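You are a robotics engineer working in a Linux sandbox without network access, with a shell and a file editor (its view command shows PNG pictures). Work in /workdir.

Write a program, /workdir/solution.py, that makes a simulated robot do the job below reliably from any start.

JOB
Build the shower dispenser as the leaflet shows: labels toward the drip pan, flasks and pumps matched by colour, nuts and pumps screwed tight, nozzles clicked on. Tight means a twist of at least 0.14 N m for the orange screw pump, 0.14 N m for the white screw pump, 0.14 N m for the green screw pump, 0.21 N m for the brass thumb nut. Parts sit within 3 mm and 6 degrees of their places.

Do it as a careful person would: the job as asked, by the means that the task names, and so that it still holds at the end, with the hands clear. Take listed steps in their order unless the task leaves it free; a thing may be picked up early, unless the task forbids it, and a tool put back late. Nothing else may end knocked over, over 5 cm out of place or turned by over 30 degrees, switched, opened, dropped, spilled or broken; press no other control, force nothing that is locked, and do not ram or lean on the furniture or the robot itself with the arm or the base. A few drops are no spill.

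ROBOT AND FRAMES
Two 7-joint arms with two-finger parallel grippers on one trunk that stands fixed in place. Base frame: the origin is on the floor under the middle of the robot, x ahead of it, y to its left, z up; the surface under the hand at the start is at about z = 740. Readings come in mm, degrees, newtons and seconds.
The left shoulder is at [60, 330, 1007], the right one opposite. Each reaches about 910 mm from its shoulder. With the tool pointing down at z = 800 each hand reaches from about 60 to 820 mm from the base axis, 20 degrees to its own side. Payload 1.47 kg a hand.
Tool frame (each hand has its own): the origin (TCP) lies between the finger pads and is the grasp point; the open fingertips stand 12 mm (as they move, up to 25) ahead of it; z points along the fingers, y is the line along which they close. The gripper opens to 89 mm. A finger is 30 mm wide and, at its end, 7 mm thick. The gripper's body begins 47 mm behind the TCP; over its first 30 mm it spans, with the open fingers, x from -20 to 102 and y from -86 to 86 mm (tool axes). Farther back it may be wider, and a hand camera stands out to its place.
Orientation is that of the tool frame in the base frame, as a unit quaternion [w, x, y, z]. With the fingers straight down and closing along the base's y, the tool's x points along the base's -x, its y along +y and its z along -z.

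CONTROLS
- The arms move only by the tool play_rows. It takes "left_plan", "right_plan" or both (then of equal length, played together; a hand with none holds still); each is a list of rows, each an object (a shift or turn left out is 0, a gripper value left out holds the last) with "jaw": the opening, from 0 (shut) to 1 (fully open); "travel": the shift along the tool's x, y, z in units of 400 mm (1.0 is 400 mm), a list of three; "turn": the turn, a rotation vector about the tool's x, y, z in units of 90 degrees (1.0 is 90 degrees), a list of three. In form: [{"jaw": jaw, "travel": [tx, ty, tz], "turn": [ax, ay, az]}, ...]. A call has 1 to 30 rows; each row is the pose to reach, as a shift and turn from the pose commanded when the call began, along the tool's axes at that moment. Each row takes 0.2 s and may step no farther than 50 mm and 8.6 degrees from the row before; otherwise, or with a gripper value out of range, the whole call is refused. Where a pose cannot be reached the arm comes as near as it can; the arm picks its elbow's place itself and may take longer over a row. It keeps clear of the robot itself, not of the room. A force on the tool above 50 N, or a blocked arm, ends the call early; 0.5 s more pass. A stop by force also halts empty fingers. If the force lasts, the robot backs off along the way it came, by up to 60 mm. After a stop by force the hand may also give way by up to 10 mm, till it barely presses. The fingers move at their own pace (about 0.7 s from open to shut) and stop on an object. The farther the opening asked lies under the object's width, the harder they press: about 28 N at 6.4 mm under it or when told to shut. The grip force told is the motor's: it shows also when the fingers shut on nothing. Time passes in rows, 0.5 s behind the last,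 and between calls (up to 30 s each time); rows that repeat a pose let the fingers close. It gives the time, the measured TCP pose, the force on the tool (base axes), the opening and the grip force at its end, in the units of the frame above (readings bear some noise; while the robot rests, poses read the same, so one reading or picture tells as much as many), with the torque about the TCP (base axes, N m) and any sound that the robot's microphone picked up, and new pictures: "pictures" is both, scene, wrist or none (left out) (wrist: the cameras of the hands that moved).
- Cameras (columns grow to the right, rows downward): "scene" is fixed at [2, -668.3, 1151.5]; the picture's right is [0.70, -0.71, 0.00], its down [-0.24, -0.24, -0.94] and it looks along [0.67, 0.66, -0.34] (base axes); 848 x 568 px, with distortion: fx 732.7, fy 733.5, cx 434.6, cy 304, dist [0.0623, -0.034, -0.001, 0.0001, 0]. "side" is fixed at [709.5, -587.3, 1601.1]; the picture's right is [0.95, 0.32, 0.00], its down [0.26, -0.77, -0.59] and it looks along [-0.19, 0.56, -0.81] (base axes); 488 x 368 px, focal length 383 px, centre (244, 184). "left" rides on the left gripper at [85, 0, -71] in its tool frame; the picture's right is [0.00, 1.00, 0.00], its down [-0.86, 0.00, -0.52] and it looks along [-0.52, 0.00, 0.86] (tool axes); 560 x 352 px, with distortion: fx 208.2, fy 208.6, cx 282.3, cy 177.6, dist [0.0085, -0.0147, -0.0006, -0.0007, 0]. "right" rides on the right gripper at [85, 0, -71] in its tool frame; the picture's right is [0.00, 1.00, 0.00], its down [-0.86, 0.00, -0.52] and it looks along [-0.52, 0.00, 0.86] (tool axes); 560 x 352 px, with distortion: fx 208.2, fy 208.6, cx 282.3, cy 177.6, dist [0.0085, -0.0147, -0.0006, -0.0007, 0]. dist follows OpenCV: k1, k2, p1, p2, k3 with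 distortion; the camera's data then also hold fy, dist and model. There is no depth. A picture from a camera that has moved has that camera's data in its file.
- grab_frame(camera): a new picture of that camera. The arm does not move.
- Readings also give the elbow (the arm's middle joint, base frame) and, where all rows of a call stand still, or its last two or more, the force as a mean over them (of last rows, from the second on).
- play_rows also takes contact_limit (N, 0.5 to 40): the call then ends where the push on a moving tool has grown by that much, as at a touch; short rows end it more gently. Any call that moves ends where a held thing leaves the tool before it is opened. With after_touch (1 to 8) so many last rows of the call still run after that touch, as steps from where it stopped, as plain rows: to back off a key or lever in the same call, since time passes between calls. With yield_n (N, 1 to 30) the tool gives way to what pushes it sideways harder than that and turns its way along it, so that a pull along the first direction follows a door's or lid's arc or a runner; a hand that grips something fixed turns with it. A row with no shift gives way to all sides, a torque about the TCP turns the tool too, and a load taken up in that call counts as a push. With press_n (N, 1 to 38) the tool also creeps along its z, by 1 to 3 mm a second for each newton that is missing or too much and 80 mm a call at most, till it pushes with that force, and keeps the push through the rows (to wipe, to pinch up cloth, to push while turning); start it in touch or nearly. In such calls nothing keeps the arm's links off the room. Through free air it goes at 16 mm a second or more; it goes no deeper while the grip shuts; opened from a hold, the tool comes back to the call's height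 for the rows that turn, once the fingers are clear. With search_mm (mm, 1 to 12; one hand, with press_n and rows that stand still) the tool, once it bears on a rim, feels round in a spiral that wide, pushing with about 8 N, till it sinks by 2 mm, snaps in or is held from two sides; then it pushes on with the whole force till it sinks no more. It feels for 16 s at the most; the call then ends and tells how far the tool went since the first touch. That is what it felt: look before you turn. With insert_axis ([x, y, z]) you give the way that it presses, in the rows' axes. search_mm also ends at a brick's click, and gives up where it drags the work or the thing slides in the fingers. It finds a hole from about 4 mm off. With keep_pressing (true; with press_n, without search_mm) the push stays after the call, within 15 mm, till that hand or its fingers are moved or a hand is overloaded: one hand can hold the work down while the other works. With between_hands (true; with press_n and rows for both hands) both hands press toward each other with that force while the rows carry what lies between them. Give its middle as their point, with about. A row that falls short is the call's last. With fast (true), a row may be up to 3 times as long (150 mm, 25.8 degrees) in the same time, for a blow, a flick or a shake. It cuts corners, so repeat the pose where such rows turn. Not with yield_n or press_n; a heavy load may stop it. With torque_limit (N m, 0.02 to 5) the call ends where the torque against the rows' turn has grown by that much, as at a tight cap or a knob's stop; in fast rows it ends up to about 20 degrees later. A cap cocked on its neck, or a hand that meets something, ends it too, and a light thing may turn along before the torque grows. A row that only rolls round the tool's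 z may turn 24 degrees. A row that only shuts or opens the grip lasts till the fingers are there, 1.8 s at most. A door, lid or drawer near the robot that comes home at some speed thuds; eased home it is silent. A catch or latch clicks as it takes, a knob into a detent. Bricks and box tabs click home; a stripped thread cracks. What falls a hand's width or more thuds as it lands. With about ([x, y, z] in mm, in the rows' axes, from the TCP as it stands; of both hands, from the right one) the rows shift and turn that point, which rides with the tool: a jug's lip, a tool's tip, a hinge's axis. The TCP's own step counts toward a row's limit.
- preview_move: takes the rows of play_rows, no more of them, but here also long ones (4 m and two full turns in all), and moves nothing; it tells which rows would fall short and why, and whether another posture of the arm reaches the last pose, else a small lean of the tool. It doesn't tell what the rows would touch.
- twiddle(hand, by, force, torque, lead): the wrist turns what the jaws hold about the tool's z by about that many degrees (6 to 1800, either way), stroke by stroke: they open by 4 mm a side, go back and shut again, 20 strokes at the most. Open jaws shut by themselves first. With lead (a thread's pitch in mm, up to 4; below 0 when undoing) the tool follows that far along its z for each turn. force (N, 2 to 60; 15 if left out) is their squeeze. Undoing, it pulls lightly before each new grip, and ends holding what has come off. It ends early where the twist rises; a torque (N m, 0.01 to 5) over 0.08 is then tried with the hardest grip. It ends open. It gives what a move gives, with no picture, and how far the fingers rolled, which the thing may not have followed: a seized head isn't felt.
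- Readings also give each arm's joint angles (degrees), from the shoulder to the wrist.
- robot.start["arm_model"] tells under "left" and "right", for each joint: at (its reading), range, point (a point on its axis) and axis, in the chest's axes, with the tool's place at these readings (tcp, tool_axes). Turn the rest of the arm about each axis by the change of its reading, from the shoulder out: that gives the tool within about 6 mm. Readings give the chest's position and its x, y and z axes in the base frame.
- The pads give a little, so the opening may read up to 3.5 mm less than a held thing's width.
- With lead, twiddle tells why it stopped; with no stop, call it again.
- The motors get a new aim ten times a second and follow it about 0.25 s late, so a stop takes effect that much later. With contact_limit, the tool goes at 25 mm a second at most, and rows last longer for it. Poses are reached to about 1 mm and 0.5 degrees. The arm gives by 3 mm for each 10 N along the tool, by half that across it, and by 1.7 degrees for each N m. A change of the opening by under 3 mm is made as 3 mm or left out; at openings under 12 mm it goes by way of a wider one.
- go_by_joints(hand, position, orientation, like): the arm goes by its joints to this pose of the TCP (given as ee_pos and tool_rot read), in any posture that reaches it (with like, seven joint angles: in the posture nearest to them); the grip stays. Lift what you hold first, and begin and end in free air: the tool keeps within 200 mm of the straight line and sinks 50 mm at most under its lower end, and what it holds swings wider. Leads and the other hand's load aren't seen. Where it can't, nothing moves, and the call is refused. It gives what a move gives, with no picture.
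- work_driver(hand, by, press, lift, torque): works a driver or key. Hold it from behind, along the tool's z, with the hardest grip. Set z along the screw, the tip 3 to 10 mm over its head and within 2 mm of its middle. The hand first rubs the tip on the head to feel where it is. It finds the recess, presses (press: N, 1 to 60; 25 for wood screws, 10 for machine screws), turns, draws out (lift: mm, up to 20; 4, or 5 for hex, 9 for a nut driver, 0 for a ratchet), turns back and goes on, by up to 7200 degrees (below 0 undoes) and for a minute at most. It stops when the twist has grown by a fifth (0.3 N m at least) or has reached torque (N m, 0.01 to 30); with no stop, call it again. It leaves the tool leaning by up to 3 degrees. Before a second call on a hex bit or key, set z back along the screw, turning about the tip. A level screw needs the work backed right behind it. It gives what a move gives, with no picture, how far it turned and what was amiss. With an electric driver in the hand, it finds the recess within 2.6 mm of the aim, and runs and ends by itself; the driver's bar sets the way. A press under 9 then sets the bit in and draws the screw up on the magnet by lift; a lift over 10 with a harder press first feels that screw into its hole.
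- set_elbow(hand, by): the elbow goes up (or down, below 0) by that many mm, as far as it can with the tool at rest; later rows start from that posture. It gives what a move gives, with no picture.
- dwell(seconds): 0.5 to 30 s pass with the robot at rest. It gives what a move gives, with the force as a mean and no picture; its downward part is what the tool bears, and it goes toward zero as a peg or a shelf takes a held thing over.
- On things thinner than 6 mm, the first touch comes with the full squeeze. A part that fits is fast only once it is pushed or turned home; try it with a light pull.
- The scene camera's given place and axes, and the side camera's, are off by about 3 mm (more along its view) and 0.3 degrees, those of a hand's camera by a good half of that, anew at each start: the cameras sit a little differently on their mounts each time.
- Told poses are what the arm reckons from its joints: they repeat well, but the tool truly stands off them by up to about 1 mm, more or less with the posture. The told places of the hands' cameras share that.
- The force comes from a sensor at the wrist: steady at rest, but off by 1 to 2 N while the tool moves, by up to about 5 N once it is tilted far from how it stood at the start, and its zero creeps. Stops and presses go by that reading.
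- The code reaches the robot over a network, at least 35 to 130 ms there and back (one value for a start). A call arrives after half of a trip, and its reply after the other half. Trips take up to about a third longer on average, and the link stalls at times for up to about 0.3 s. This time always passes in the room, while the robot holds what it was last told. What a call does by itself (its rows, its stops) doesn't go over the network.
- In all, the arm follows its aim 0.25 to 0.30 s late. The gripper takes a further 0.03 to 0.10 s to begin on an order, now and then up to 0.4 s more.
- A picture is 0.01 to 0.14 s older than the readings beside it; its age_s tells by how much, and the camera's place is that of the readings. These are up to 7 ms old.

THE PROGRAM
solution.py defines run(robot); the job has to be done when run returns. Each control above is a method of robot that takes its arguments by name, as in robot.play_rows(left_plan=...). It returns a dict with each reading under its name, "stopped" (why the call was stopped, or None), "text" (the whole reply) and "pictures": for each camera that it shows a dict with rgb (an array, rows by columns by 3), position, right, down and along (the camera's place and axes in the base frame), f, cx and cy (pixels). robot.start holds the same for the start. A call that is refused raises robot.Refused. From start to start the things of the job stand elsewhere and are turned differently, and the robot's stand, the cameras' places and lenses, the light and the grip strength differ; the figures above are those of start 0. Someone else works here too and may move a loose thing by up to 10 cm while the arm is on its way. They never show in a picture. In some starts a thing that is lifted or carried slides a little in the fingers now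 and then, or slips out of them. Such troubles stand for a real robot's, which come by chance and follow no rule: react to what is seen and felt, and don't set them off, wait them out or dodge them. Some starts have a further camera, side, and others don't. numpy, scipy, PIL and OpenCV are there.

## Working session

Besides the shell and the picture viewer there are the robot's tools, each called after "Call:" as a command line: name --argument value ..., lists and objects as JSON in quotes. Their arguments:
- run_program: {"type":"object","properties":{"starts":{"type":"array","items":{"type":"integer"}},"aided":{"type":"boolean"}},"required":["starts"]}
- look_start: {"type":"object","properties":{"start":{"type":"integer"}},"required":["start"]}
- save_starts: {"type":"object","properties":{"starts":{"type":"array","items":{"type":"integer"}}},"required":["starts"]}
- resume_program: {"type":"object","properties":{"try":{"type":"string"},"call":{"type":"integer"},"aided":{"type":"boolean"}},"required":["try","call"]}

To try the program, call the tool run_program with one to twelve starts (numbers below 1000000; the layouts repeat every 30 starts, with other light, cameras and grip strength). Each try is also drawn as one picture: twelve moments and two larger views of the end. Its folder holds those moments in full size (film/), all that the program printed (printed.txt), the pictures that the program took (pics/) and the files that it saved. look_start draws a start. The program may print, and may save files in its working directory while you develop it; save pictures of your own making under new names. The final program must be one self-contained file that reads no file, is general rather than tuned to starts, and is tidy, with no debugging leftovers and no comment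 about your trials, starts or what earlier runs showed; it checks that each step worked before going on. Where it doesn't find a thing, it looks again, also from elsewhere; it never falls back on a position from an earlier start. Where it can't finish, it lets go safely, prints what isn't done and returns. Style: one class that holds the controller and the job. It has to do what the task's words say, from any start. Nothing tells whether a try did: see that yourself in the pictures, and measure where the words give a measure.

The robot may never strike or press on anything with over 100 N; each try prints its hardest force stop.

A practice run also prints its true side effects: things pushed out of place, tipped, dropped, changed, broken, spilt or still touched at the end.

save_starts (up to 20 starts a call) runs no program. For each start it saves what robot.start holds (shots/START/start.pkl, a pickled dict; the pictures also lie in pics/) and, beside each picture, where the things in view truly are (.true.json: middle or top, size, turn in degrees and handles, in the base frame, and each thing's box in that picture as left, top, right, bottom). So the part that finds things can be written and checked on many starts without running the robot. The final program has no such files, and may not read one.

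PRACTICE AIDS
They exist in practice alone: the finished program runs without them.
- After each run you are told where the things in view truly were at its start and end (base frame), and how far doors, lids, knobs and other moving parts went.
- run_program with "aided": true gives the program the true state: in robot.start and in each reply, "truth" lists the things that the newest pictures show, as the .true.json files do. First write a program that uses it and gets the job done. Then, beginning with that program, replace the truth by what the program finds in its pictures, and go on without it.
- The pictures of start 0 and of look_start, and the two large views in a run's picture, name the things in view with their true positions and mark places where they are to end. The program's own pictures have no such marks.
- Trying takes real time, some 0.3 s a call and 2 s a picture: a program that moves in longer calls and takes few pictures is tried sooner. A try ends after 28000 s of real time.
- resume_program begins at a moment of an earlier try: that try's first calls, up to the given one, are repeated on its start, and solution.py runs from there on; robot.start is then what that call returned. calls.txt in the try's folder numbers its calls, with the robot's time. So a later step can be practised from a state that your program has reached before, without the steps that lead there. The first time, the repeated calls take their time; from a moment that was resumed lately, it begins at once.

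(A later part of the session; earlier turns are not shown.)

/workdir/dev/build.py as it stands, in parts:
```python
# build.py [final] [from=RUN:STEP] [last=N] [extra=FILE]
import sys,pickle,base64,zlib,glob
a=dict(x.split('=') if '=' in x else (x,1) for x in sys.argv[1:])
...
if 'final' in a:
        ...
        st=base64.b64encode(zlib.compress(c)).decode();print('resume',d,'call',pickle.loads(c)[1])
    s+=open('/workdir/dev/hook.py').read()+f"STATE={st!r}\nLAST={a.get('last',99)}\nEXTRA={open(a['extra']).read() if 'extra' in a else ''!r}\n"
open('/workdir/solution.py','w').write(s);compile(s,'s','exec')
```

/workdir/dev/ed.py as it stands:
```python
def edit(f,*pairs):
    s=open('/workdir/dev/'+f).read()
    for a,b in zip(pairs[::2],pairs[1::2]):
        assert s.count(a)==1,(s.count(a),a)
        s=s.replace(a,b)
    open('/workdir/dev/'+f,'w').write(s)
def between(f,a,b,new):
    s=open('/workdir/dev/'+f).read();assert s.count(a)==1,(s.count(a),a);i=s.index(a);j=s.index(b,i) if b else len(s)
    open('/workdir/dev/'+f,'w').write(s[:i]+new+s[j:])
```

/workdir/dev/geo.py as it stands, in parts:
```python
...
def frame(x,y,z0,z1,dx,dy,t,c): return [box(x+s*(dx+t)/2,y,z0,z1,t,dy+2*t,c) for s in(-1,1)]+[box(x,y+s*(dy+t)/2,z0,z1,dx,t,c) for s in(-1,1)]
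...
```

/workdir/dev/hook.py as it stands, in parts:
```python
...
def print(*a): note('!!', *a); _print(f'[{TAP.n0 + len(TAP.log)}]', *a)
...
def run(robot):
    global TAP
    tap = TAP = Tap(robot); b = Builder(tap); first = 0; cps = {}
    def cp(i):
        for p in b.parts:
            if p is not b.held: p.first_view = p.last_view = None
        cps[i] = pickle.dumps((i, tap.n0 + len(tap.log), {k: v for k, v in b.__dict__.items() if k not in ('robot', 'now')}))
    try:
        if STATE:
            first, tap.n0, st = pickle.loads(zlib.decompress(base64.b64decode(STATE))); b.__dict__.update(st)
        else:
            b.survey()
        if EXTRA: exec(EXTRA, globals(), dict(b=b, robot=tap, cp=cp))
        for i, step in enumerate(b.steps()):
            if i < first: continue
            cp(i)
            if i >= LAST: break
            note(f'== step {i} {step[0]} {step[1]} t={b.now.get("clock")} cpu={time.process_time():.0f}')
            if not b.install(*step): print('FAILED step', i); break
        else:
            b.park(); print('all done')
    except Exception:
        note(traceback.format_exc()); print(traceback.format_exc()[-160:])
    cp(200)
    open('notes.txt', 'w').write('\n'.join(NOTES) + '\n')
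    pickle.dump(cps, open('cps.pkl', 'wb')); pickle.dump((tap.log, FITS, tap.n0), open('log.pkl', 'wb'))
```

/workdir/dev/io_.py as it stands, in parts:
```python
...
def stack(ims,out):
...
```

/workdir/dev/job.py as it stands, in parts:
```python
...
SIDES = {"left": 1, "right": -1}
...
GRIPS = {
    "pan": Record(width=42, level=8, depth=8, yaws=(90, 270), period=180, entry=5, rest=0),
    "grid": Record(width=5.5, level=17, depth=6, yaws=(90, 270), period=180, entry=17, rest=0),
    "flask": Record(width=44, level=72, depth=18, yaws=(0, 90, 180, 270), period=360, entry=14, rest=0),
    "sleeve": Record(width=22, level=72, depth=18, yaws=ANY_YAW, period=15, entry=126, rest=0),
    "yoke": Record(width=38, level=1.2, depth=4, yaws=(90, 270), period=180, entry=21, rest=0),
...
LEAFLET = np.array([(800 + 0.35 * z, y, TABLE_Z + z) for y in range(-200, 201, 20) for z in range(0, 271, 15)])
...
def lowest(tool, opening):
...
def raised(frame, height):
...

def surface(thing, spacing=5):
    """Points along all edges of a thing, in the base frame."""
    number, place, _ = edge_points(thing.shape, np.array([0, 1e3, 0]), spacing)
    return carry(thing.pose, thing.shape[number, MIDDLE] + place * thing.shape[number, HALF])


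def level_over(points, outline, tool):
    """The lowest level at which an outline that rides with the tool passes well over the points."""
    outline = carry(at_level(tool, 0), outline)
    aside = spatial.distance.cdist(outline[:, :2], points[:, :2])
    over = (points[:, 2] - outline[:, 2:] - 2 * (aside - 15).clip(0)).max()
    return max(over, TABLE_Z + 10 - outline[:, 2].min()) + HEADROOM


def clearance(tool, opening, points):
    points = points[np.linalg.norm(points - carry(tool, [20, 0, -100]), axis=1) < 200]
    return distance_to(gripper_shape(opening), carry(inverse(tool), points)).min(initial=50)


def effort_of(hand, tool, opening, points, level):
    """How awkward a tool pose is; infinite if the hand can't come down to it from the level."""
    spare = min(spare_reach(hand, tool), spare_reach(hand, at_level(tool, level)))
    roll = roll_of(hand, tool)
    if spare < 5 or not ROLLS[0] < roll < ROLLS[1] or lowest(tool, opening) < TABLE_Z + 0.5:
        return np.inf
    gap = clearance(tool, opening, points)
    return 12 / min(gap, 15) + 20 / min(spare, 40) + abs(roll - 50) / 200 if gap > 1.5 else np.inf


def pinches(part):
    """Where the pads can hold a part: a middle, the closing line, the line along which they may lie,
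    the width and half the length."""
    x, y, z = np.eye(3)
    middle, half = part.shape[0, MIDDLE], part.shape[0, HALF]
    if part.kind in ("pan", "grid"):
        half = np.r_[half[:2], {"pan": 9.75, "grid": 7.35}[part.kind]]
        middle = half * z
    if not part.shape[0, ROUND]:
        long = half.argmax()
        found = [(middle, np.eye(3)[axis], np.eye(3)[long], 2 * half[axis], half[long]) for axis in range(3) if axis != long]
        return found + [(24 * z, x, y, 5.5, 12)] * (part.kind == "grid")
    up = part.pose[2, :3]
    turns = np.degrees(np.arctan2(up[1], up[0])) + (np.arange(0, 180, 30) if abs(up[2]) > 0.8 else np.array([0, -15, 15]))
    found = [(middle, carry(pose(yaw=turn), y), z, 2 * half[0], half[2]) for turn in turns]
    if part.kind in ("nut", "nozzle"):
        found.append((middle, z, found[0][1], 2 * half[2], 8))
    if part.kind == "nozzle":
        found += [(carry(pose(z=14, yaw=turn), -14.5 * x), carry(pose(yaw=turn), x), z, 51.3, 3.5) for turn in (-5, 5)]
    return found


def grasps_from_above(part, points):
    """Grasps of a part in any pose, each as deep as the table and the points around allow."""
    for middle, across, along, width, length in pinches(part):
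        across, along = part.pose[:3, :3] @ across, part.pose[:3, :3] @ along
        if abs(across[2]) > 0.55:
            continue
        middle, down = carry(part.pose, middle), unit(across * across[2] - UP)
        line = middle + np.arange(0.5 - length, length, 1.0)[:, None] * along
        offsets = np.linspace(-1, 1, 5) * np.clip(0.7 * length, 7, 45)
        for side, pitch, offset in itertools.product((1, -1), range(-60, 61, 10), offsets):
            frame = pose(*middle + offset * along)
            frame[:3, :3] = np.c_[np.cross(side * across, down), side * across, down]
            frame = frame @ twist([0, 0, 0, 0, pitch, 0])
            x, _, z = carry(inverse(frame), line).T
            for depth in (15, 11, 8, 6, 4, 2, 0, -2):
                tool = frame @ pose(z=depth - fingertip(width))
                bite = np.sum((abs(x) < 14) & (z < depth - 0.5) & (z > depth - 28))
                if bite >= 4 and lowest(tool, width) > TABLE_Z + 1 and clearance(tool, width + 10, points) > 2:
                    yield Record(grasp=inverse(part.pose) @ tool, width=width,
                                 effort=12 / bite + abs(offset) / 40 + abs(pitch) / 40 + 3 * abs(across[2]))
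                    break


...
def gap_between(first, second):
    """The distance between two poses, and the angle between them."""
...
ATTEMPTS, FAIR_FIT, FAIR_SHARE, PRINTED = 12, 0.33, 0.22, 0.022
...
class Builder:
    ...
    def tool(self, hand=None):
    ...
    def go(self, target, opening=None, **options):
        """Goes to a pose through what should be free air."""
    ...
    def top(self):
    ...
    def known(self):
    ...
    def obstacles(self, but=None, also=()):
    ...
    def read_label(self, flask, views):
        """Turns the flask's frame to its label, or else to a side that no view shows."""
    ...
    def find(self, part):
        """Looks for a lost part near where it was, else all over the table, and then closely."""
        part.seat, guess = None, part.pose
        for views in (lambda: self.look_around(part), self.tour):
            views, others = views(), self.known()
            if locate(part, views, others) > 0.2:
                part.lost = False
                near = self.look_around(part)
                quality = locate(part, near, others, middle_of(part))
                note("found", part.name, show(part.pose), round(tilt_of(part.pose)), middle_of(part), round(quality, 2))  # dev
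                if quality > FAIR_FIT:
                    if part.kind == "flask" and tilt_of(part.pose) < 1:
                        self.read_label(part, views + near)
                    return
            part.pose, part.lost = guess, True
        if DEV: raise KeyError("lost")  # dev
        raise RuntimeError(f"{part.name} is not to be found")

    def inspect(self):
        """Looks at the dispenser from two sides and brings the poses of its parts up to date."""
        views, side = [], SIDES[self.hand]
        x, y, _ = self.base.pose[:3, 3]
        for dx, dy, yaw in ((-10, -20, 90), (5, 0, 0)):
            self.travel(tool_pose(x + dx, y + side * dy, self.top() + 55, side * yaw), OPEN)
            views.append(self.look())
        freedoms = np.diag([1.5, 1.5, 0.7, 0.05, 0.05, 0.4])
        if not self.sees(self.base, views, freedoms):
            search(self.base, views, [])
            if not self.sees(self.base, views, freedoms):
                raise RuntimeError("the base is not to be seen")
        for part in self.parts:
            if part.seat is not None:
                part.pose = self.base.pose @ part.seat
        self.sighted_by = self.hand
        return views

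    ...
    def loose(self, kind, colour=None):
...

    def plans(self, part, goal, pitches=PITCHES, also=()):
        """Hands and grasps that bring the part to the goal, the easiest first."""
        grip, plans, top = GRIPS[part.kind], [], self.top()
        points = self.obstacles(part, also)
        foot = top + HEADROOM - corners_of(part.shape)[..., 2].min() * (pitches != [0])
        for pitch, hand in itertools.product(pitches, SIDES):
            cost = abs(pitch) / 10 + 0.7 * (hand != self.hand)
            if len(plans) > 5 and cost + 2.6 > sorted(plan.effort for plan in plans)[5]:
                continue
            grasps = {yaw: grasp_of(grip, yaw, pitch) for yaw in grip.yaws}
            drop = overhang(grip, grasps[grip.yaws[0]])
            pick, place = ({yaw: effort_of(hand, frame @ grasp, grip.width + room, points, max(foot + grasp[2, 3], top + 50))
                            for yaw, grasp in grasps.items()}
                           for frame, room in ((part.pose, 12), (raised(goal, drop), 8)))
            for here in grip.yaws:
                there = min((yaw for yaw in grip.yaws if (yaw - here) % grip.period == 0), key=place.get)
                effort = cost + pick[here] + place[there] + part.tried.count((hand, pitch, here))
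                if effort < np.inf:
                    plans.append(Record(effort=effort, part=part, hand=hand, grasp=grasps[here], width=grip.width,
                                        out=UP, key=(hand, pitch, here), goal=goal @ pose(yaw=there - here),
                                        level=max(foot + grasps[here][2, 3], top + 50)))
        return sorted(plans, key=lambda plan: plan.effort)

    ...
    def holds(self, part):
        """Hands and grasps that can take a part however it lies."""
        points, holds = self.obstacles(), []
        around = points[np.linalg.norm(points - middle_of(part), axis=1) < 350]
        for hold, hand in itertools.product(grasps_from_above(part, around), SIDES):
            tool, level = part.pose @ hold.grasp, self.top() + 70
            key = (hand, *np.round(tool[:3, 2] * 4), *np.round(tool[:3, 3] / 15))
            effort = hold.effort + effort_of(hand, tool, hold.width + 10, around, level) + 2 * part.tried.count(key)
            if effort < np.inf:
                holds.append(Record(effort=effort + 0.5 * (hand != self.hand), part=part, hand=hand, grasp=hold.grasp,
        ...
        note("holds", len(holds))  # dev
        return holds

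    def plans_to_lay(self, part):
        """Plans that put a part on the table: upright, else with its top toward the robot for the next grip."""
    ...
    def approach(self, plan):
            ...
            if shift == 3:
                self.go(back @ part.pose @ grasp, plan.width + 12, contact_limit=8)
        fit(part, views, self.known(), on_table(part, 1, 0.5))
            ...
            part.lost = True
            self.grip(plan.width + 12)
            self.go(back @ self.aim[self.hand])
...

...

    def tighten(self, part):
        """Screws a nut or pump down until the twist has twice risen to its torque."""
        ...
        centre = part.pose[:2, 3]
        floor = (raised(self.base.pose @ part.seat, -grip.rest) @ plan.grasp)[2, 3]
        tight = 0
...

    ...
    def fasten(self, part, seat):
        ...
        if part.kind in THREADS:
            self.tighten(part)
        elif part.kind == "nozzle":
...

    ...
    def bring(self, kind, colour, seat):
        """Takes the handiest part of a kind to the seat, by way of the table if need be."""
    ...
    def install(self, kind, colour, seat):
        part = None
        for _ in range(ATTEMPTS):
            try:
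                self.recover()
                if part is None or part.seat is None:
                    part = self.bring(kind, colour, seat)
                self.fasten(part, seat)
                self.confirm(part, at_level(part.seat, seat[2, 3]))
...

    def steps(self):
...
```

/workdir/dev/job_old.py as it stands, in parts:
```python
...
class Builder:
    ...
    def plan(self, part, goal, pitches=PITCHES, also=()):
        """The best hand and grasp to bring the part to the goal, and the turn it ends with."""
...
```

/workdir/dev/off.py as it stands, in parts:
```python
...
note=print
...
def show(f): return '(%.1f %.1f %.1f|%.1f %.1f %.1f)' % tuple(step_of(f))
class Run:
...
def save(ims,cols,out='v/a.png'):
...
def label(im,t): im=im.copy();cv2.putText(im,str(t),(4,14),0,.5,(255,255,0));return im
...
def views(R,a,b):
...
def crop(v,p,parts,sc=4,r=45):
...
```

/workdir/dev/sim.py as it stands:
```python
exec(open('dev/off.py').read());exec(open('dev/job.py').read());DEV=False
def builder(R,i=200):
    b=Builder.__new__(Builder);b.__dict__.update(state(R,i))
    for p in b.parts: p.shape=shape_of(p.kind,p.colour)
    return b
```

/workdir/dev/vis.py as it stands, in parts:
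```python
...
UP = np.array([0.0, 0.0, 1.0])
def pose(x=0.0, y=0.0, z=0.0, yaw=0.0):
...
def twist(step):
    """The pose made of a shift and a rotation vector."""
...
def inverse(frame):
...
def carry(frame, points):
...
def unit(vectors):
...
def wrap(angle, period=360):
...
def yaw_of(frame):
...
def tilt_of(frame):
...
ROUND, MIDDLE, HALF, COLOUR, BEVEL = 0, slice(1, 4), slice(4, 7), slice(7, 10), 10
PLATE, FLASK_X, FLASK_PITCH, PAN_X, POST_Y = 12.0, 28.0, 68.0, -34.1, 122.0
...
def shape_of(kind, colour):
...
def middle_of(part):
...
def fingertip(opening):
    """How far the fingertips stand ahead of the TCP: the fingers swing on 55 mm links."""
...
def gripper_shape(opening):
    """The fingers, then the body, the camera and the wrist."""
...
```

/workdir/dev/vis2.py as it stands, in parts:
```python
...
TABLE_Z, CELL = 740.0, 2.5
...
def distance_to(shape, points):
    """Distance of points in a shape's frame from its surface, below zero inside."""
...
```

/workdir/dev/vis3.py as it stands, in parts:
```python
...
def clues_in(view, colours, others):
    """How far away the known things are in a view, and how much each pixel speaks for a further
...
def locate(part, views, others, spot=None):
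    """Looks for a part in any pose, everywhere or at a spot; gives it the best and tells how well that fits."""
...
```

```bash
cd /workdir && cat > dev/q.py <<'E'
exec(open('dev/sim.py').read())
_n=note;note=lambda *a:None if a[0][0]==' ' else _n(*a)
R=Run('019_start40');b=builder(R);V=views(R,350,360);p=[x for x in b.parts if x.lost][0]
locate(p,V,b.known());p.lost=False
print(show(inverse(b.base.pose)@p.pose),carry(inverse(b.base.pose),middle_of(p)),(inverse(b.base.pose)@p.pose)[:3,2], show(b.base.pose))
pickle.dump(p.pose,open('/tmp/nut40.pkl','wb'))
save([crop(v,p,b.known(),3,60) for v in V[:4]],4)
pts=b.obstacles();ar=pts[np.linalg.norm(pts-middle_of(p),axis=1)<350]
G=list(grasps_from_above(p,ar));print(len(G))
for g in G[:10]: print(g.width,g.effort,show(p.pose@g.grasp))
E
python3 dev/q.py
```

```text
(-2.0 -116.8 28.5|5.5 120.5 125.7) [  -0.87 -106.88   28.93] [0.12 0.99 0.04] (580.5 -35.4 738.9|0.0 -0.2 -2.7)
0
```

View /workdir/v/a.png

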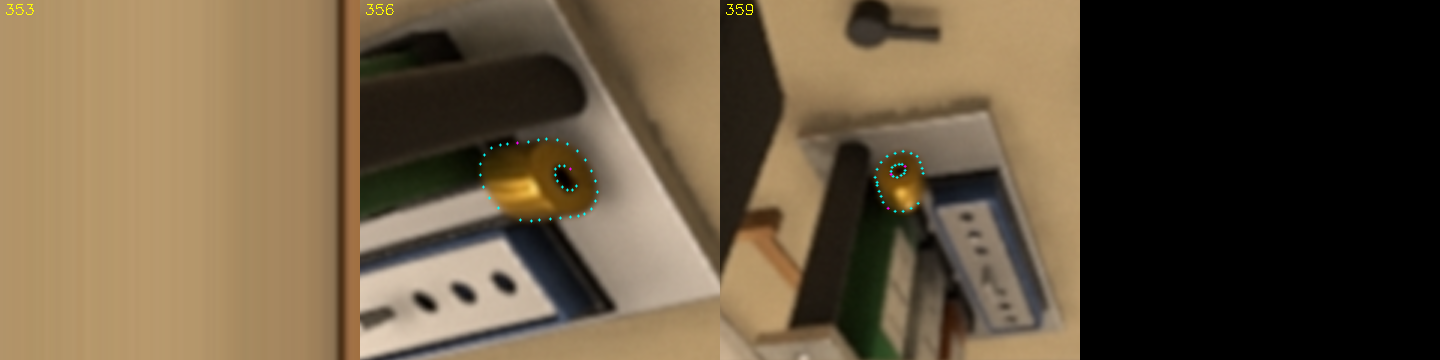

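```bash
cd /workdir && cat > dev/e1.py <<'E'
exec(open('dev/ed.py').read())
between('job.py','def surface(thing','def level_over','''def surface(thing, spacing=6):
    """Points all over a thing's surface, in the base frame."""
    found = []
    for solid in thing.shape:
        grid = np.stack(np.meshgrid(*[np.linspace(-1, 1, 2 + int(2 * half / spacing)) for half in solid[HALF]]), -1)
        grid = grid[abs(grid).max(-1) == 1]
        if solid[ROUND]:
            grid[:, :2] = unit(grid[:, :2]) * abs(grid[:, :2]).max(1, keepdims=True)
        found.append(solid[MIDDLE] + grid * solid[HALF])
    return carry(thing.pose, np.vstack(found))


''')
between('job.py','def clearance(','def effort_of','''def clearance(tool, opening, points):
    """How near the points come to the hand, up to 25 mm."""
    points = carry(inverse(tool), points)
    x, y, z = points.T
    near = (z < 50) & (abs(y) < 110) & (abs(x) < np.where(z > -45, 42, 130))
    return distance_to(gripper_shape(opening), points[near]).min(initial=25)


''')
edit('job.py','found.append((middle, z, found[0][1], 2 * half[2], 8))','found.append((middle, z, found[0][1], 2 * half[2], half[0] - 2))',
'offsets = np.linspace(-1, 1, 5) * np.clip(0.7 * length, 7, 45)','offsets = np.linspace(-1, 1, 7) * np.clip(0.7 * length, 13, 45)',
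'clearance(tool, width + 10, points) > 2:','clearance(tool, width + 8, points) > 1.5:',
'effort_of(hand, tool, hold.width + 10, around, level)','effort_of(hand, tool, hold.width + 8, around, level)',
'''                    if part.kind == "flask" and tilt_of(part.pose) < 1:
                        self.read_label(part, views + near)
                    return
''','''                    if part.kind == "flask" and tilt_of(part.pose) < 1:
                        self.read_label(part, views + near)
                    part.seat = self.seat_under(part)
                    return
''',
'''    def inspect(self):
''','''    def seat_under(self, part):
        """How a part sits on the dispenser, if it has been found in a place of its own."""
        grip = GRIPS[part.kind]
        for kind, colour, seat in self.steps():
            off = inverse(self.base.pose @ seat) @ part.pose
            x, y, z = off[:3, 3]
            skew = wrap(yaw_of(off), grip.period)
            if ((kind, colour) == (part.kind, part.colour) and np.hypot(x, y) < 4 and -4 < z < grip.rest + 3.5
                    and tilt_of(off) < 5 and abs(skew) < 8):
                return seat @ pose(z=np.clip(z, 0, grip.rest), yaw=yaw_of(off) - skew)
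        return None

    def inspect(self):
''',
'''    def plans(self, part, goal,''','''    def seated(self, kind, seat):
        return next((part for part in self.parts if part.kind == kind and part.seat is not None
                     and gap_between(part.seat, seat)[0] < 15), None)

    def plans(self, part, goal,''',
'def tighten(self, part):','def tighten(self, part, seat):',
'floor = (raised(self.base.pose @ part.seat, -grip.rest) @ plan.grasp)[2, 3]','floor = (self.base.pose @ seat @ plan.grasp)[2, 3]',
'self.tighten(part)','self.tighten(part, seat)',
'''        part = None
        for _ in range(ATTEMPTS):''','''        for _ in range(ATTEMPTS):''',
'''                if part is None or part.seat is None:
                    part = self.bring(kind, colour, seat)
''','''                part = self.seated(kind, seat) or self.bring(kind, colour, seat)
''',
'self.go(back @ part.pose @ grasp, plan.width + 12, contact_limit=8)','self.go(back @ part.pose @ grasp, plan.opening, contact_limit=8)',
'self.grip(plan.width + 12)','self.grip(plan.opening)',
'out=UP, key=(hand, pitch, here),','opening=grip.width + 12, out=UP, key=(hand, pitch, here),',
'''            if effort < np.inf:
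                holds.append(Record(effort=effort + 0.5 * (hand != self.hand), part=part, hand=hand, grasp=hold.grasp,
                                    width=hold.width, out=-tool[:3, 2], key=key, level=level))''',
'''            if effort < np.inf:
                opening = hold.width + (14 if clearance(tool, hold.width + 14, around) > 2.5 else 8)
                holds.append(Record(effort=effort + 0.5 * (hand != self.hand), part=part, hand=hand, grasp=hold.grasp,
                                    width=hold.width, opening=opening, out=-tool[:3, 2], key=key, level=level))''',
)
edit('hook.py',"b.__dict__.update(st)\n","b.__dict__.update(st); first = FIRST if FIRST >= 0 else first\n            for p in b.parts: p.shape = shape_of(p.kind, p.colour)\n")
edit('build.py',"LAST={a.get('last',99)}","LAST={a.get('last',99)}\\nFIRST={a.get('first',-1)}")
E
python3 dev/e1.py; cat > dev/q.py <<'E'
exec(open('dev/sim.py').read())
_n=note;note=lambda *a:None if a[0][0]==' ' else _n(*a)
for n,a,e in(('019_start40',350,360),('019_start42',125,134)):
    R=Run(n);b=builder(R);V=views(R,a,e);p=[x for x in b.parts if x.lost][0]
    locate(p,V,b.known());p.lost=False;t=time.time();P=b.plans_to_lay(p);print(n,time.time()-t,len(b.obstacles()))
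    for q in P[:6]: print(' ',round(q.effort,1),q.hand,q.width,q.opening,(p.pose@q.grasp)[:3,2],round(180-tilt_of(p.pose@q.grasp)),'->',carry(q.goal,p.shape[0,MIDDLE]),round(tilt_of(q.goal)),q.goal[:3,2],(q.goal@q.grasp)[:3,2])
    t=time.time();s=b.loose('nozzle')[0];print(len(b.plans(s,b.base.pose@pose(FLASK_X,0,151))),len(b.plans(b.loose('pump')[0],b.base.pose@pose(FLASK_X,0,127))),time.time()-t)
E
python3 dev/q.py
```

```text
holds 0
019_start40 27.657185077667236 14615
9 173 0.7656335830688477
holds 22
019_start42 18.759281873703003 14615
  27.0 left 44.0 58.0 [ 0.17 -0.03 -0.98] 10 -> [600.   450.   762.01] 90 [-0.87 -0.5  -0.  ] [-0.15 -0.09 -0.98]
  27.4 left 44.0 58.0 [ 0.    0.01 -1.  ] 0 -> [600.   450.   762.01] 90 [-0.87 -0.5  -0.  ] [-0. -0. -1.]
  29.4 left 44.0 58.0 [ 0.49 -0.11 -0.87] 30 -> [480.   450.   762.01] 90 [-0.5  -0.87 -0.  ] [-0.25 -0.43 -0.87]
  32.4 left 44.0 58.0 [ 0.49 -0.11 -0.87] 30 -> [510.  400.  770.8] 80 [-0.85 -0.49  0.17] [-0.56 -0.32 -0.77]
  33.3 left 44.0 52.0 [ 0.63 -0.14 -0.77] 40 -> [480.   450.   762.01] 90 [-0.5  -0.87 -0.  ] [-0.32 -0.56 -0.77]
  34.4 left 44.0 58.0 [ 0.33 -0.07 -0.94] 20 -> [495.   450.   778.68] 70 [-0.47 -0.81  0.34] [-0.32 -0.56 -0.77]
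8 119 0.33784937858581543
```

```bash
cd /workdir && cat > dev/q.py <<'E'
exec(open('dev/sim.py').read())
R=Run('019_start40');b=builder(R);p=[x for x in b.parts if x.lost][0];p.pose=pickle.load(open('/tmp/nut40.pkl','rb'));p.lost=False
B=inverse(b.base.pose);pts=b.obstacles(p);pts=pts[np.linalg.norm(pts-middle_of(p),axis=1)<300]
out=[]
for middle, across, along, width, length in pinches(p)[-1:]:
    across, along = p.pose[:3,:3]@across, p.pose[:3,:3]@along
    middle, down = carry(p.pose, middle), unit(across * across[2] - UP)
    line = middle + np.arange(0.5 - length, length, 1.0)[:, None] * along
    for side,pitch,offset in itertools.product((1,-1),range(-60,61,15),np.linspace(-18,18,7)):
        frame = pose(*middle + offset * along);frame[:3,:3]=np.c_[np.cross(side * across, down), side * across, down];frame=frame@twist([0,0,0,0,pitch,0])
        x,_,z=carry(inverse(frame),line).T
        for depth in (8,4,0,-4):
            tool=frame@pose(z=depth-fingertip(width));bite=np.sum((abs(x)<14)&(z<depth-.5)&(z>depth-28))
            L=carry(inverse(tool),pts);d=distance_to(gripper_shape(width+6),L);i=d.argmin()
            out.append((d[i],bite,side,pitch,offset,depth,carry(B,pts[i]),L[i],(B@tool)[:3,2]))
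for o in sorted([o for o in out if o[1]>=3],key=lambda o:-o[0])[:8]: print(*[np.round(x,1) for x in o])
E
python3 dev/q.py
```

```text
-0.3 5 1 -30 -6.0 0 [-20.9 -84.8  31.5] [13.4 19.7 15.3] [ 0.5 -0.  -0.9]
-0.3 5 -1 30 -6.0 0 [-20.9 -84.8  31.5] [-13.4 -19.7  15.3] [ 0.5 -0.  -0.9]
-0.5 14 1 -15 -12.0 4 [-20.9 -84.8  26.2] [11.  19.5 21.8] [ 0.3  0.  -1. ]
-0.6 6 1 -45 0.0 -4 [  6.  -90.   41.2] [-11.6  18.1  24.2] [ 0.7 -0.1 -0.7]
-0.6 6 -1 45 0.0 -4 [  6.  -90.   41.2] [ 11.6 -18.1  24.2] [ 0.7 -0.1 -0.7]
-0.9 7 1 -30 -12.0 4 [-15.6 -82.5  31.5] [ 4.  22.6 16.9] [ 0.5 -0.  -0.9]
-0.9 7 -1 30 -12.0 4 [-15.6 -82.5  31.5] [ -4.  -22.6  16.9] [ 0.5 -0.  -0.9]
-1.1 8 1 -15 -18.0 4 [-26.2 -84.8  26.2] [10.3 18.9 22. ] [ 0.3  0.  -1. ]
```

```bash
cd /workdir && cat > dev/e1.py <<'E'
exec(open('dev/ed.py').read())
between('job.py','def pinches(part)','def ways_to_lay','''def pinches(part):
    """Where the pads can hold a part: a middle, the closing line, the line along which they may lie,
    the width, and half the length and breadth of what they touch."""
    x, y, z = axes = np.eye(3)
    middle, half = part.shape[0, MIDDLE], part.shape[0, HALF]
    if part.kind in ("pan", "grid"):
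        half = np.r_[half[:2], {"pan": 9.75, "grid": 7.35}[part.kind]]
        middle = half * z
    if not part.shape[0, ROUND]:
        long = half.argmax()
        found = [(middle, axes[axis], axes[long], 2 * half[axis], half[long], 0.4 * half[3 - axis - long])
                 for axis in range(3) if axis != long]
        return found + [(24 * z, x, y, 5.5, 12, 2)] * (part.kind == "grid")
    up = part.pose[2, :3]
    turns = np.degrees(np.arctan2(up[1], up[0])) + np.array(range(0, 180, 30) if abs(up[2]) > 0.8 else [0, -15, 15])
    found = [(middle, carry(pose(yaw=turn), y), z, 2 * half[0], half[2], 0) for turn in turns]
    if part.kind in ("nut", "nozzle"):
        found.append((middle, z, found[0][1], 2 * half[2], 0.7 * half[0], 0.7 * half[0]))
    if part.kind == "nozzle":
        found.append((14 * z - 14.5 * x, x, z, 51.3, 3.5, 0))
    return found


def grasps_from_above(part, points):
    """Grasps of a part in any pose, each as deep as the table and the points around allow."""
    for middle, across, along, width, length, breadth in pinches(part):
        middle, across, along = carry(part.pose, middle), part.pose[:3, :3] @ across, part.pose[:3, :3] @ along
        if abs(across[2]) > 0.55:
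            continue
        patch = middle + np.array([u * along + v * np.cross(across, along) for u in np.arange(0.5 - length, length)
                                   for v in np.linspace(-breadth, breadth, 5)])
        down, offsets = unit(across * across[2] - UP), np.linspace(-1, 1, 7) * np.clip(0.7 * length, 13, 45)
        for side, pitch, offset in itertools.product((1, -1), range(-60, 61, 10), offsets):
            frame = pose(*middle + offset * along)
            frame[:3, :3] = np.c_[np.cross(side * across, down), side * across, down]
            frame = frame @ twist([0, 0, 0, 0, pitch, 0])
            x, _, z = carry(inverse(frame), patch).T
            for depth in (15, 11, 8, 5, 2, 0, -2, -4, -6):
                tool = frame @ pose(z=depth - fingertip(width))
                bite = np.sum((abs(x) < 14) & (z < depth - 0.5) & (z > depth - 28)) / 5
                if bite > 2.5 and lowest(tool, width) > TABLE_Z + 1 and clearance(tool, width + 8, points) > 1.5:
                    yield Record(grasp=inverse(part.pose) @ tool, width=width,
                                 effort=12 / bite + abs(offset) / 40 + abs(pitch) / 40 + 3 * abs(across[2]))
                    break


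''')
E
python3 dev/e1.py; cat > dev/q.py <<'E'
exec(open('dev/sim.py').read())
_n=note;note=lambda *a:None if a[0][0]==' ' else _n(*a)
for n,a,e in(('019_start40',350,360),):
    R=Run(n);b=builder(R);V=views(R,a,e);p=[x for x in b.parts if x.lost][0]
    locate(p,V,b.known());p.lost=False;t=time.time();P=b.plans_to_lay(p);print(n,time.time()-t,len(b.obstacles()))
    for q in P[:6]: print(' ',round(q.effort,1),q.hand,q.width,q.opening,(p.pose@q.grasp)[:3,2],round(180-tilt_of(p.pose@q.grasp)),'->',carry(q.goal,p.shape[0,MIDDLE]),round(tilt_of(q.goal)),q.goal[:3,2],(q.goal@q.grasp)[:3,2])
E
python3 dev/q.py
```

```text
holds 0
019_start40 27.48927903175354 14615
```

```bash
cd /workdir && cat > dev/q.py <<'E'
exec(open('dev/sim.py').read())
R=Run('019_start40');b=builder(R);p=[x for x in b.parts if x.lost][0];p.pose=pickle.load(open('/tmp/nut40.pkl','rb'));p.lost=False
B=inverse(b.base.pose);pts=b.obstacles();pts=pts[np.linalg.norm(pts-middle_of(p),axis=1)<300]
out=[]
for middle, across, along, width, length,breadth in pinches(p)[-1:]:
    across, along = p.pose[:3,:3]@across, p.pose[:3,:3]@along
    middle, down = carry(p.pose, middle), unit(across * across[2] - UP)
    patch = middle + np.array([u * along + v * np.cross(across, along) for u in np.arange(0.5 - length, length) for v in np.linspace(-breadth, breadth, 5)])
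    for side,pitch,offset in itertools.product((1,-1),range(-40,41,10),np.linspace(-13,13,7)):
        frame = pose(*middle + offset * along);frame[:3,:3]=np.c_[np.cross(side * across, down), side * across, down];frame=frame@twist([0,0,0,0,pitch,0])
        x,_,z=carry(inverse(frame),patch).T
        for depth in (2,0,-2,-4,-6):
            tool=frame@pose(z=depth-fingertip(width));bite=np.sum((abs(x)<14)&(z<depth-.5)&(z>depth-28))/5
            L=carry(inverse(tool),pts);d=distance_to(gripper_shape(width+8),L);i=d.argmin()
            out.append((d[i],bite,side,pitch,offset,depth,carry(B,pts[i]),L[i],(B@tool)[:3,2]))
for o in sorted([o for o in out if o[1]>=2.5],key=lambda o:-o[0])[:8]: print(*[np.round(x,1) for x in o])
E
python3 dev/q.py
```

```text
0.3 2.8 1 -10 -8.7 -6 [  6.  -90.   41.2] [-15.3  18.1  21.9] [ 0.2  0.  -1. ]
0.3 2.8 -1 10 -8.7 -6 [  6.  -90.   41.2] [ 15.3 -18.1  21.9] [ 0.2  0.  -1. ]
0.2 3.4 1 -10 -8.7 -4 [-20.9 -84.8  31.5] [13.3 19.7 25. ] [ 0.2  0.  -1. ]
-0.7 3.4 1 -40 0.0 -6 [-15.6 -84.8  31.5] [12.1 20.3 18.7] [ 0.6 -0.  -0.8]
-0.7 3.4 -1 40 0.0 -6 [-15.6 -84.8  31.5] [-12.1 -20.3  18.7] [ 0.6 -0.  -0.8]
-0.9 3.4 -1 10 -8.7 -4 [  23.9 -122.   138. ] [ 53.2   7.4 -72.9] [ 0.2  0.  -1. ]
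-1.0 3.8 1 -10 -13.0 -2 [-20.9 -84.8  31.5] [ 9.  19.7 23.7] [ 0.2  0.  -1. ]
-1.2 3.6 1 -30 -4.3 -4 [  6.  -90.   41.2] [-13.7  18.1  23.6] [ 0.5 -0.  -0.9]
```

```bash
cd /workdir && cat > dev/e1.py <<'E'
exec(open('dev/ed.py').read())
between('job.py','            for depth in (15, 11, 8, 5','def ways_to_lay','''            found = []
            for depth in (15, 11, 8, 5, 2, 0, -2, -4, -6):
                tool = frame @ pose(z=depth - fingertip(width))
                bite = np.sum((abs(x) < 14) & (z < depth - 0.5) & (z > depth - 28)) / 5
                if bite > 2.5 and lowest(tool, width) > TABLE_Z + 1 and (gap := clearance(tool, width + 7, points)) > 0:
                    effort = 12 / bite + 12 / (gap + 1) + abs(offset) / 40 + abs(pitch) / 40 + 3 * abs(across[2])
                    found.append(Record(grasp=inverse(part.pose) @ tool, width=width, effort=effort,
                                        opening=width + (14 if gap > 5 else 7)))
                    if gap > 4:
                        break
            yield from sorted(found, key=lambda hold: hold.effort)[:1]


''')
between('job.py','        points, holds = self.obstacles(), []','        note("holds"','''        points, holds, level = self.obstacles(), [], self.top() + 70
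        away = np.linalg.norm(points - middle_of(part), axis=1)
        around = np.vstack([points[away < 70], points[(away >= 70) & (away < 300)][::3]])
        for hold, hand in itertools.product(grasps_from_above(part, around), SIDES):
            tool = part.pose @ hold.grasp
            key = (hand, *np.round(tool[:3, 2] * 4), *np.round(tool[:3, 3] / 15))
            effort = hold.effort + effort_of(hand, tool, hold.opening, LEAFLET, level) + 3 * part.tried.count(key)
            if effort < np.inf:
                holds.append(Record(**{**vars(hold), "effort": effort + 0.5 * (hand != self.hand)},
                                    part=part, hand=hand, out=-tool[:3, 2], key=key, level=level))
''')
E
python3 dev/e1.py; cat > dev/q.py <<'E'
exec(open('dev/sim.py').read())
_n=note;note=lambda *a:None if a[0][0]==' ' else _n(*a)
for n,a,e in(('019_start40',350,360),('019_start42',125,134)):
    R=Run(n);b=builder(R);V=views(R,a,e);p=[x for x in b.parts if x.lost][0]
    locate(p,V,b.known());p.lost=False;t=time.time();P=b.plans_to_lay(p);print(n,time.time()-t,len(b.obstacles()))
    for q in P[:6]: print(' ',round(q.effort,1),q.hand,q.width,q.opening,(p.pose@q.grasp)[:3,2],round(180-tilt_of(p.pose@q.grasp)),'->',carry(q.goal,p.shape[0,MIDDLE]),round(tilt_of(q.goal)),q.goal[:3,2],(q.goal@q.grasp)[:3,2])
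E
python3 dev/q.py
```

```text
holds 4
019_start40 18.34126305580139 14615
  35.2 left 20.0 27.0 [ 0.18  0.02 -0.98] 10 -> [465.   225.   753.88] 90 [-1.  0. -0.] [-0.   -0.48 -0.87]
  37.0 left 20.0 27.0 [ 0.18  0.02 -0.98] 10 -> [465.   250.   753.88] 90 [-1.  0. -0.] [-0.   -0.48 -0.87]
  37.5 right 20.0 27.0 [ 0.18  0.02 -0.98] 10 -> [480.   250.   753.88] 90 [-0. -1. -0.] [ 0.48 -0.   -0.87]
  37.5 right 20.0 27.0 [ 0.18  0.02 -0.98] 10 -> [480.   225.   753.88] 90 [-0. -1. -0.] [ 0.48 -0.   -0.87]
holds 27
019_start42 17.934251308441162 14615
  27.5 left 44.0 51.0 [ 0.17 -0.03 -0.98] 10 -> [600.   450.   762.01] 90 [-0.87 -0.5  -0.  ] [-0.15 -0.09 -0.98]
  27.9 left 44.0 51.0 [ 0.    0.01 -1.  ] 0 -> [600.   450.   762.01] 90 [-0.87 -0.5  -0.  ] [-0. -0. -1.]
  29.5 left 44.0 51.0 [ 0.49 -0.11 -0.87] 30 -> [480.   450.   762.01] 90 [-0.5  -0.87 -0.  ] [-0.25 -0.43 -0.87]
  30.9 left 44.0 51.0 [ 0.63 -0.14 -0.77] 40 -> [480.   450.   762.01] 90 [-0.5  -0.87 -0.  ] [-0.32 -0.56 -0.77]
  32.5 left 44.0 51.0 [ 0.49 -0.11 -0.87] 30 -> [510.  400.  770.8] 80 [-0.85 -0.49  0.17] [-0.56 -0.32 -0.77]
  33.9 left 44.0 51.0 [ 0.63 -0.14 -0.77] 40 -> [510.  400.  770.8] 80 [-0.85 -0.49  0.17] [-0.66 -0.38 -0.64]
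```

```bash
cd /workdir && grep '== step' runs/019_start40/notes.txt | tail -1; grep '== step' runs/019_start42/notes.txt | tail -1; python3 dev/build.py from=019_start42:200 first=3 last=5
```

```text
[334] == step 9 nut brass t=822.0 cpu=72
[114] == step 3 flask white t=244.6 cpu=45
resume /workdir/runs/019_start42 call 162
```

Call:
resume_program --try "019_start42" --call 162

```text
start 42: the program ran to its end; ended at 721 s after 171 calls; force stops 0; side effects: none; picture: runs/020_start42/film.png
truly, at the start (base frame, mm): dispenser base middle [553.0, 21.0, 809.0], turned -99.0 degrees; square shampoo flask middle [767.0, 272.0, 803.0], turned -120.0 degrees; square conditioner flask middle [691.0, 214.0, 803.0], turned -78.0 degrees; square body wash flask middle [625.0, 295.0, 803.0], turned -113.0 degrees; yoke plate middle [715.0, 0.0, 759.0], turned -90.0 degrees; post sleeve middle [547.0, 250.0, 793.0], turned -70.0 degrees; post sleeve middle [540.0, 301.0, 793.0], turned -63.0 degrees; blue drip pan middle [449.0, 317.0, 750.0], turned -111.0 degrees; drip grid middle [421.0, -50.0, 755.0], turned -96.0 degrees; orange screw pump middle [670.0, -300.0, 803.0], turned -90.0 degrees; black nozzle middle [648.0, -161.0, 749.0], turned -85.0 degrees; white screw pump middle [670.0, -360.0, 803.0], turned -90.0 degrees; black nozzle middle [552.0, -236.0, 749.0], turned -128.0 degrees; green screw pump middle [670.0, -240.0, 803.0], turned -90.0 degrees; black nozzle middle [513.0, -324.0, 749.0], turned -76.0 degrees; brass thumb nut middle [451.0, -243.0, 750.0], turned -68.0 degrees
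truly, at the end (base frame, mm): dispenser base middle [553.0, 21.0, 809.0], turned -99.0 degrees; square shampoo flask middle [592.0, 84.0, 816.0], turned -99.0 degrees; square conditioner flask middle [480.0, 425.0, 804.0], turned -179.0 degrees; square body wash flask middle [625.0, 295.0, 803.0], turned -113.0 degrees; yoke plate middle [715.0, 0.0, 759.0], turned -90.0 degrees; post sleeve middle [547.0, 250.0, 793.0], turned -70.0 degrees; post sleeve middle [540.0, 301.0, 793.0], turned -63.0 degrees; blue drip pan middle [521.0, 26.0, 762.0], turned -99.0 degrees; drip grid middle [520.0, 26.0, 771.0], turned -99.0 degrees; orange screw pump middle [670.0, -300.0, 803.0], turned -90.0 degrees; black nozzle middle [648.0, -161.0, 749.0], turned -85.0 degrees; white screw pump middle [670.0, -360.0, 803.0], turned -90.0 degrees; black nozzle middle [552.0, -236.0, 749.0], turned -128.0 degrees; green screw pump middle [670.0, -240.0, 803.0], turned -90.0 degrees; black nozzle middle [513.0, -324.0, 749.0], turned -76.0 degrees; brass thumb nut middle [451.0, -243.0, 750.0], turned -68.0 degrees
[248] Trying again: the white flask does not stand yet.
[333] art)
    ~~~~~~~~~^^^^^^
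  File "solution.py", line 1219, in find
    if DEV: raise KeyError("lost")  # dev
            ^^^^^^^^^^^^^^^^^^^^^^
KeyError: 'lost'
```

```bash
cd /workdir && grep -v 'judge' runs/020_start42/notes.txt | cut -c1-170 | head -60; grep judge runs/020_start42/notes.txt | tail -32 | cut -c1-120
```

```text
[162] == step 3 flask white t=332.0 cpu=1
[178]   spot [684. 138. 793.] 0.71
[178]   spot [726. 120. 793.] 0.53
[178]   spot [564.  90. 828.] 0.48
[198] found the white flask (671.1 129.0 784.2|10.6 89.4 -10.7) 90 [722.24 116.59 784.34] 0.69
[198] holds 24
[199] plan ('left', np.float64(1.0), np.float64(-0.0), np.float64(-4.0), np.float64(48.0), np.float64(8.0), np.float64(53.0)) 27.0
[199] lay (645.6 476.3 762.0|110.2 29.5 -110.5) 90 tilts 10 10
[202]  see flask 1 (-0.0 0.2 -0.1|-0.1 -0.0 0.0) q0.94 s0.99
[204]  see flask 1 (0.0 -0.2 0.2|0.0 0.0 -0.0) q0.77 s1.00
[206]  grip 44.0 (0.2 -0.2 0.1|-0.2 -0.0 0.0)
[208]  convey [ 77  89 134 147 147 147 147]
[210]  slide [-0.2  0.2 -0. ] 0.72 0.71
[228]   spot [600. 450. 779.] 0.92
[228]   spot [564. 432. 772.] 0.91
[228]   spot [636. 468. 779.] 0.88
[248] found the white flask (645.7 476.6 762.9|110.4 30.9 -110.6) 90 [600.3  449.99 762.74] 0.84
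[248] !! Trying again: the white flask does not stand yet.
[248] holds 121
[249] plan ('left', np.float64(2.0), np.float64(1.0), np.float64(-3.0), np.float64(40.0), np.float64(30.0), np.float64(52.0)) 8.8
[249] lay (480.0 425.1 740.1|0.1 0.1 -90.0) 0 tilts 30 60
[253]  see flask 1 (0.0 -0.3 0.9|-0.1 -0.0 -0.0) q0.91 s0.99
[255]  see flask 1 (-0.0 0.4 -1.0|0.0 0.0 0.0) q0.70 s0.97
[257]  grip 44.0 (0.3 0.3 -0.0|0.1 -0.0 0.2)
[259]  convey [ 5 19 29 36 39 39 39]
[261]  slide [-0.   0.1  0.1] 0.81 0.81
[281]   spot [468. 432. 821.] 0.77
[281]   spot [402. 366. 905.] 0.39
[281]   spot [570.  96. 821.] 0.24
[301] found the white flask (479.1 425.6 740.0|-0.0 -0.0 -141.1) 0 [479.06 425.56 792.65] 0.22
[333]   spot [474. 444. 793.] 0.77
[333]   spot [492. 408. 842.] 0.59
[333]   spot [450. 378. 905.] 0.49
[333] Traceback (most recent call last):
  File "solution.py", line 1715, in run
    if not b.install(*step): print('FAILED step', i); break
           ~~~~~~~~~^^^^^^^
  File "solution.py", line 1630, in install
    self.recover()
    ~~~~~~~~~~~~^^
  File "solution.py", line 1459, in recover
    self.lay_down(part)
    ~~~~~~~~~~~~~^^^^^^
  File "solution.py", line 1445, in lay_down
    self.find(part)
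    ~~~~~~~~~^^^^^^
  File "solution.py", line 1219, in find
    if DEV: raise KeyError("lost")  # dev
            ^^^^^^^^^^^^^^^^^^^^^^
KeyError: 'lost'

[333] !! art)
    ~~~~~~~~~^^^^^^
  File "solution.py", line 1219, in find
    if DEV: raise KeyError("lost")  # dev
            ^^^^^^^^^^^^^^^^^^^^^^
KeyError: 'lost'

[248]   judge (645.7 476.6 762.9|24.5 -87.6 23.1) tilt 90 q0.84 e403 s0.61
[248]   judge (554.9 423.4 762.5|-23.0 87.8 24.5) tilt 90 q0.69 e316 s0.69
[248]   judge (554.9 423.4 762.5|-109.9 -28.9 -109.8) tilt 90 q0.69 e318 s0.56
[248]   judge (645.7 476.6 762.9|24.5 -87.6 23.1) tilt 90 q0.84 e404 s0.61
[281]   judge (471.6 424.8 744.7|10.2 7.7 151.1) tilt 9 q0.14 e-21 s0.25
[281]   judge (481.5 438.0 741.0|5.7 -7.2 90.0) tilt 8 q0.25 e24 s0.22
[281]   judge (486.1 456.3 862.1|120.7 109.1 -25.9) tilt 156 q0.13 e-32 s0.26
[281]   judge (479.9 425.2 740.4|-0.1 0.5 -179.4) tilt 0 q0.50 e123 s0.22
[281]   judge (470.4 442.1 741.8|9.5 -3.5 99.3) tilt 9 q0.22 e5 s0.22
[281]   judge (486.6 84.8 849.9|-1.1 114.2 -5.3) tilt 114 q0.12 e-2 s0.12
[281]   judge (561.7 77.6 789.5|-11.0 23.7 -74.9) tilt 24 q0.26 e1 s0.12
[281]   judge (480.1 424.5 846.1|0.9 -180.0 -0.7) tilt 180 q0.44 e88 s0.16
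[281]   judge (480.1 424.4 846.2|-179.5 -0.9 0.1) tilt 180 q0.44 e88 s0.17
[281]   judge (479.9 425.2 740.4|0.3 0.1 0.7) tilt 0 q0.50 e121 s0.16
[301]   judge (540.1 359.8 821.7|84.9 -98.5 -115.0) tilt 97 q0.07 e-70 s0.29
[301]   judge (479.3 429.0 739.4|0.3 2.6 -139.5) tilt 2 q0.22 e9 s0.28
[301]   judge (528.0 361.4 815.8|37.1 -118.1 -95.2) tilt 102 q0.07 e-72 s0.22
[301]   judge (552.3 443.9 779.5|17.2 -58.4 -9.3) tilt 61 q0.07 e-78 s0.23
[301]   judge (490.4 451.3 753.7|13.7 -30.4 78.0) tilt 31 q0.08 e-72 s0.24
[301]   judge (478.6 426.6 844.8|-65.9 166.4 1.0) tilt 179 q0.13 e-34 s0.15
[301]   judge (478.6 426.6 844.9|-166.7 -66.1 -1.5) tilt 179 q0.13 e-35 s0.17
[301]   judge (480.2 429.6 739.3|2.1 -0.7 38.0) tilt 2 q0.21 e2 s0.22
[333]   judge (442.1 387.7 921.3|-131.9 -109.5 -46.9) tilt 149 q0.12 e-18 s0.21
[333]   judge (432.6 377.7 913.0|40.5 144.1 56.1) tilt 134 q0.07 e-22 s0.24
[333]   judge (466.3 446.0 744.5|3.2 12.4 -87.0) tilt 12 q0.13 e-21 s0.21
[333]   judge (468.2 443.0 751.2|4.6 12.5 -88.0) tilt 12 q0.09 e-32 s0.21
[333]   judge (463.6 448.1 744.9|2.8 14.1 -88.4) tilt 13 q0.10 e-28 s0.20
[333]   judge (476.3 443.9 750.6|8.3 9.1 -92.0) tilt 11 q0.11 e-29 s0.21
[333]   judge (397.6 363.4 851.1|60.0 97.0 97.0) tilt 95 q0.06 e-46 s0.20
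[333]   judge (481.0 425.4 830.9|1.6 -33.4 78.1) tilt 31 q0.15 e-13 s0.02
[333]   judge (481.0 425.4 830.8|34.7 1.9 -97.1) tilt 31 q0.15 e-14 s0.11
[333]   judge (442.4 388.1 920.8|-96.1 114.0 3.3) tilt 149 q0.12 e-18 s0.09
```

```bash
cd /workdir && cat > dev/q.py <<'E'
exec(open('dev/sim.py').read())
R=Run('020_start42');b=builder(R);V=views(R,265,302);p=[x for x in b.parts if x.lost][0]
ims=[]
for v in V:
    c=clues_in(v,['white'],b.known());m=c.maps
    ims+=[label(cv2.resize(v.rgb,None,fx=.7,fy=.7),v.call),cv2.resize(np.uint8(np.dstack([(m*255).clip(0,255),(m*255).clip(0,255),(-m*400).clip(0,255)])),None,fx=.7,fy=.7)]
save(ims,4)
E
python3 dev/q.py
```

```text
(no output)
```

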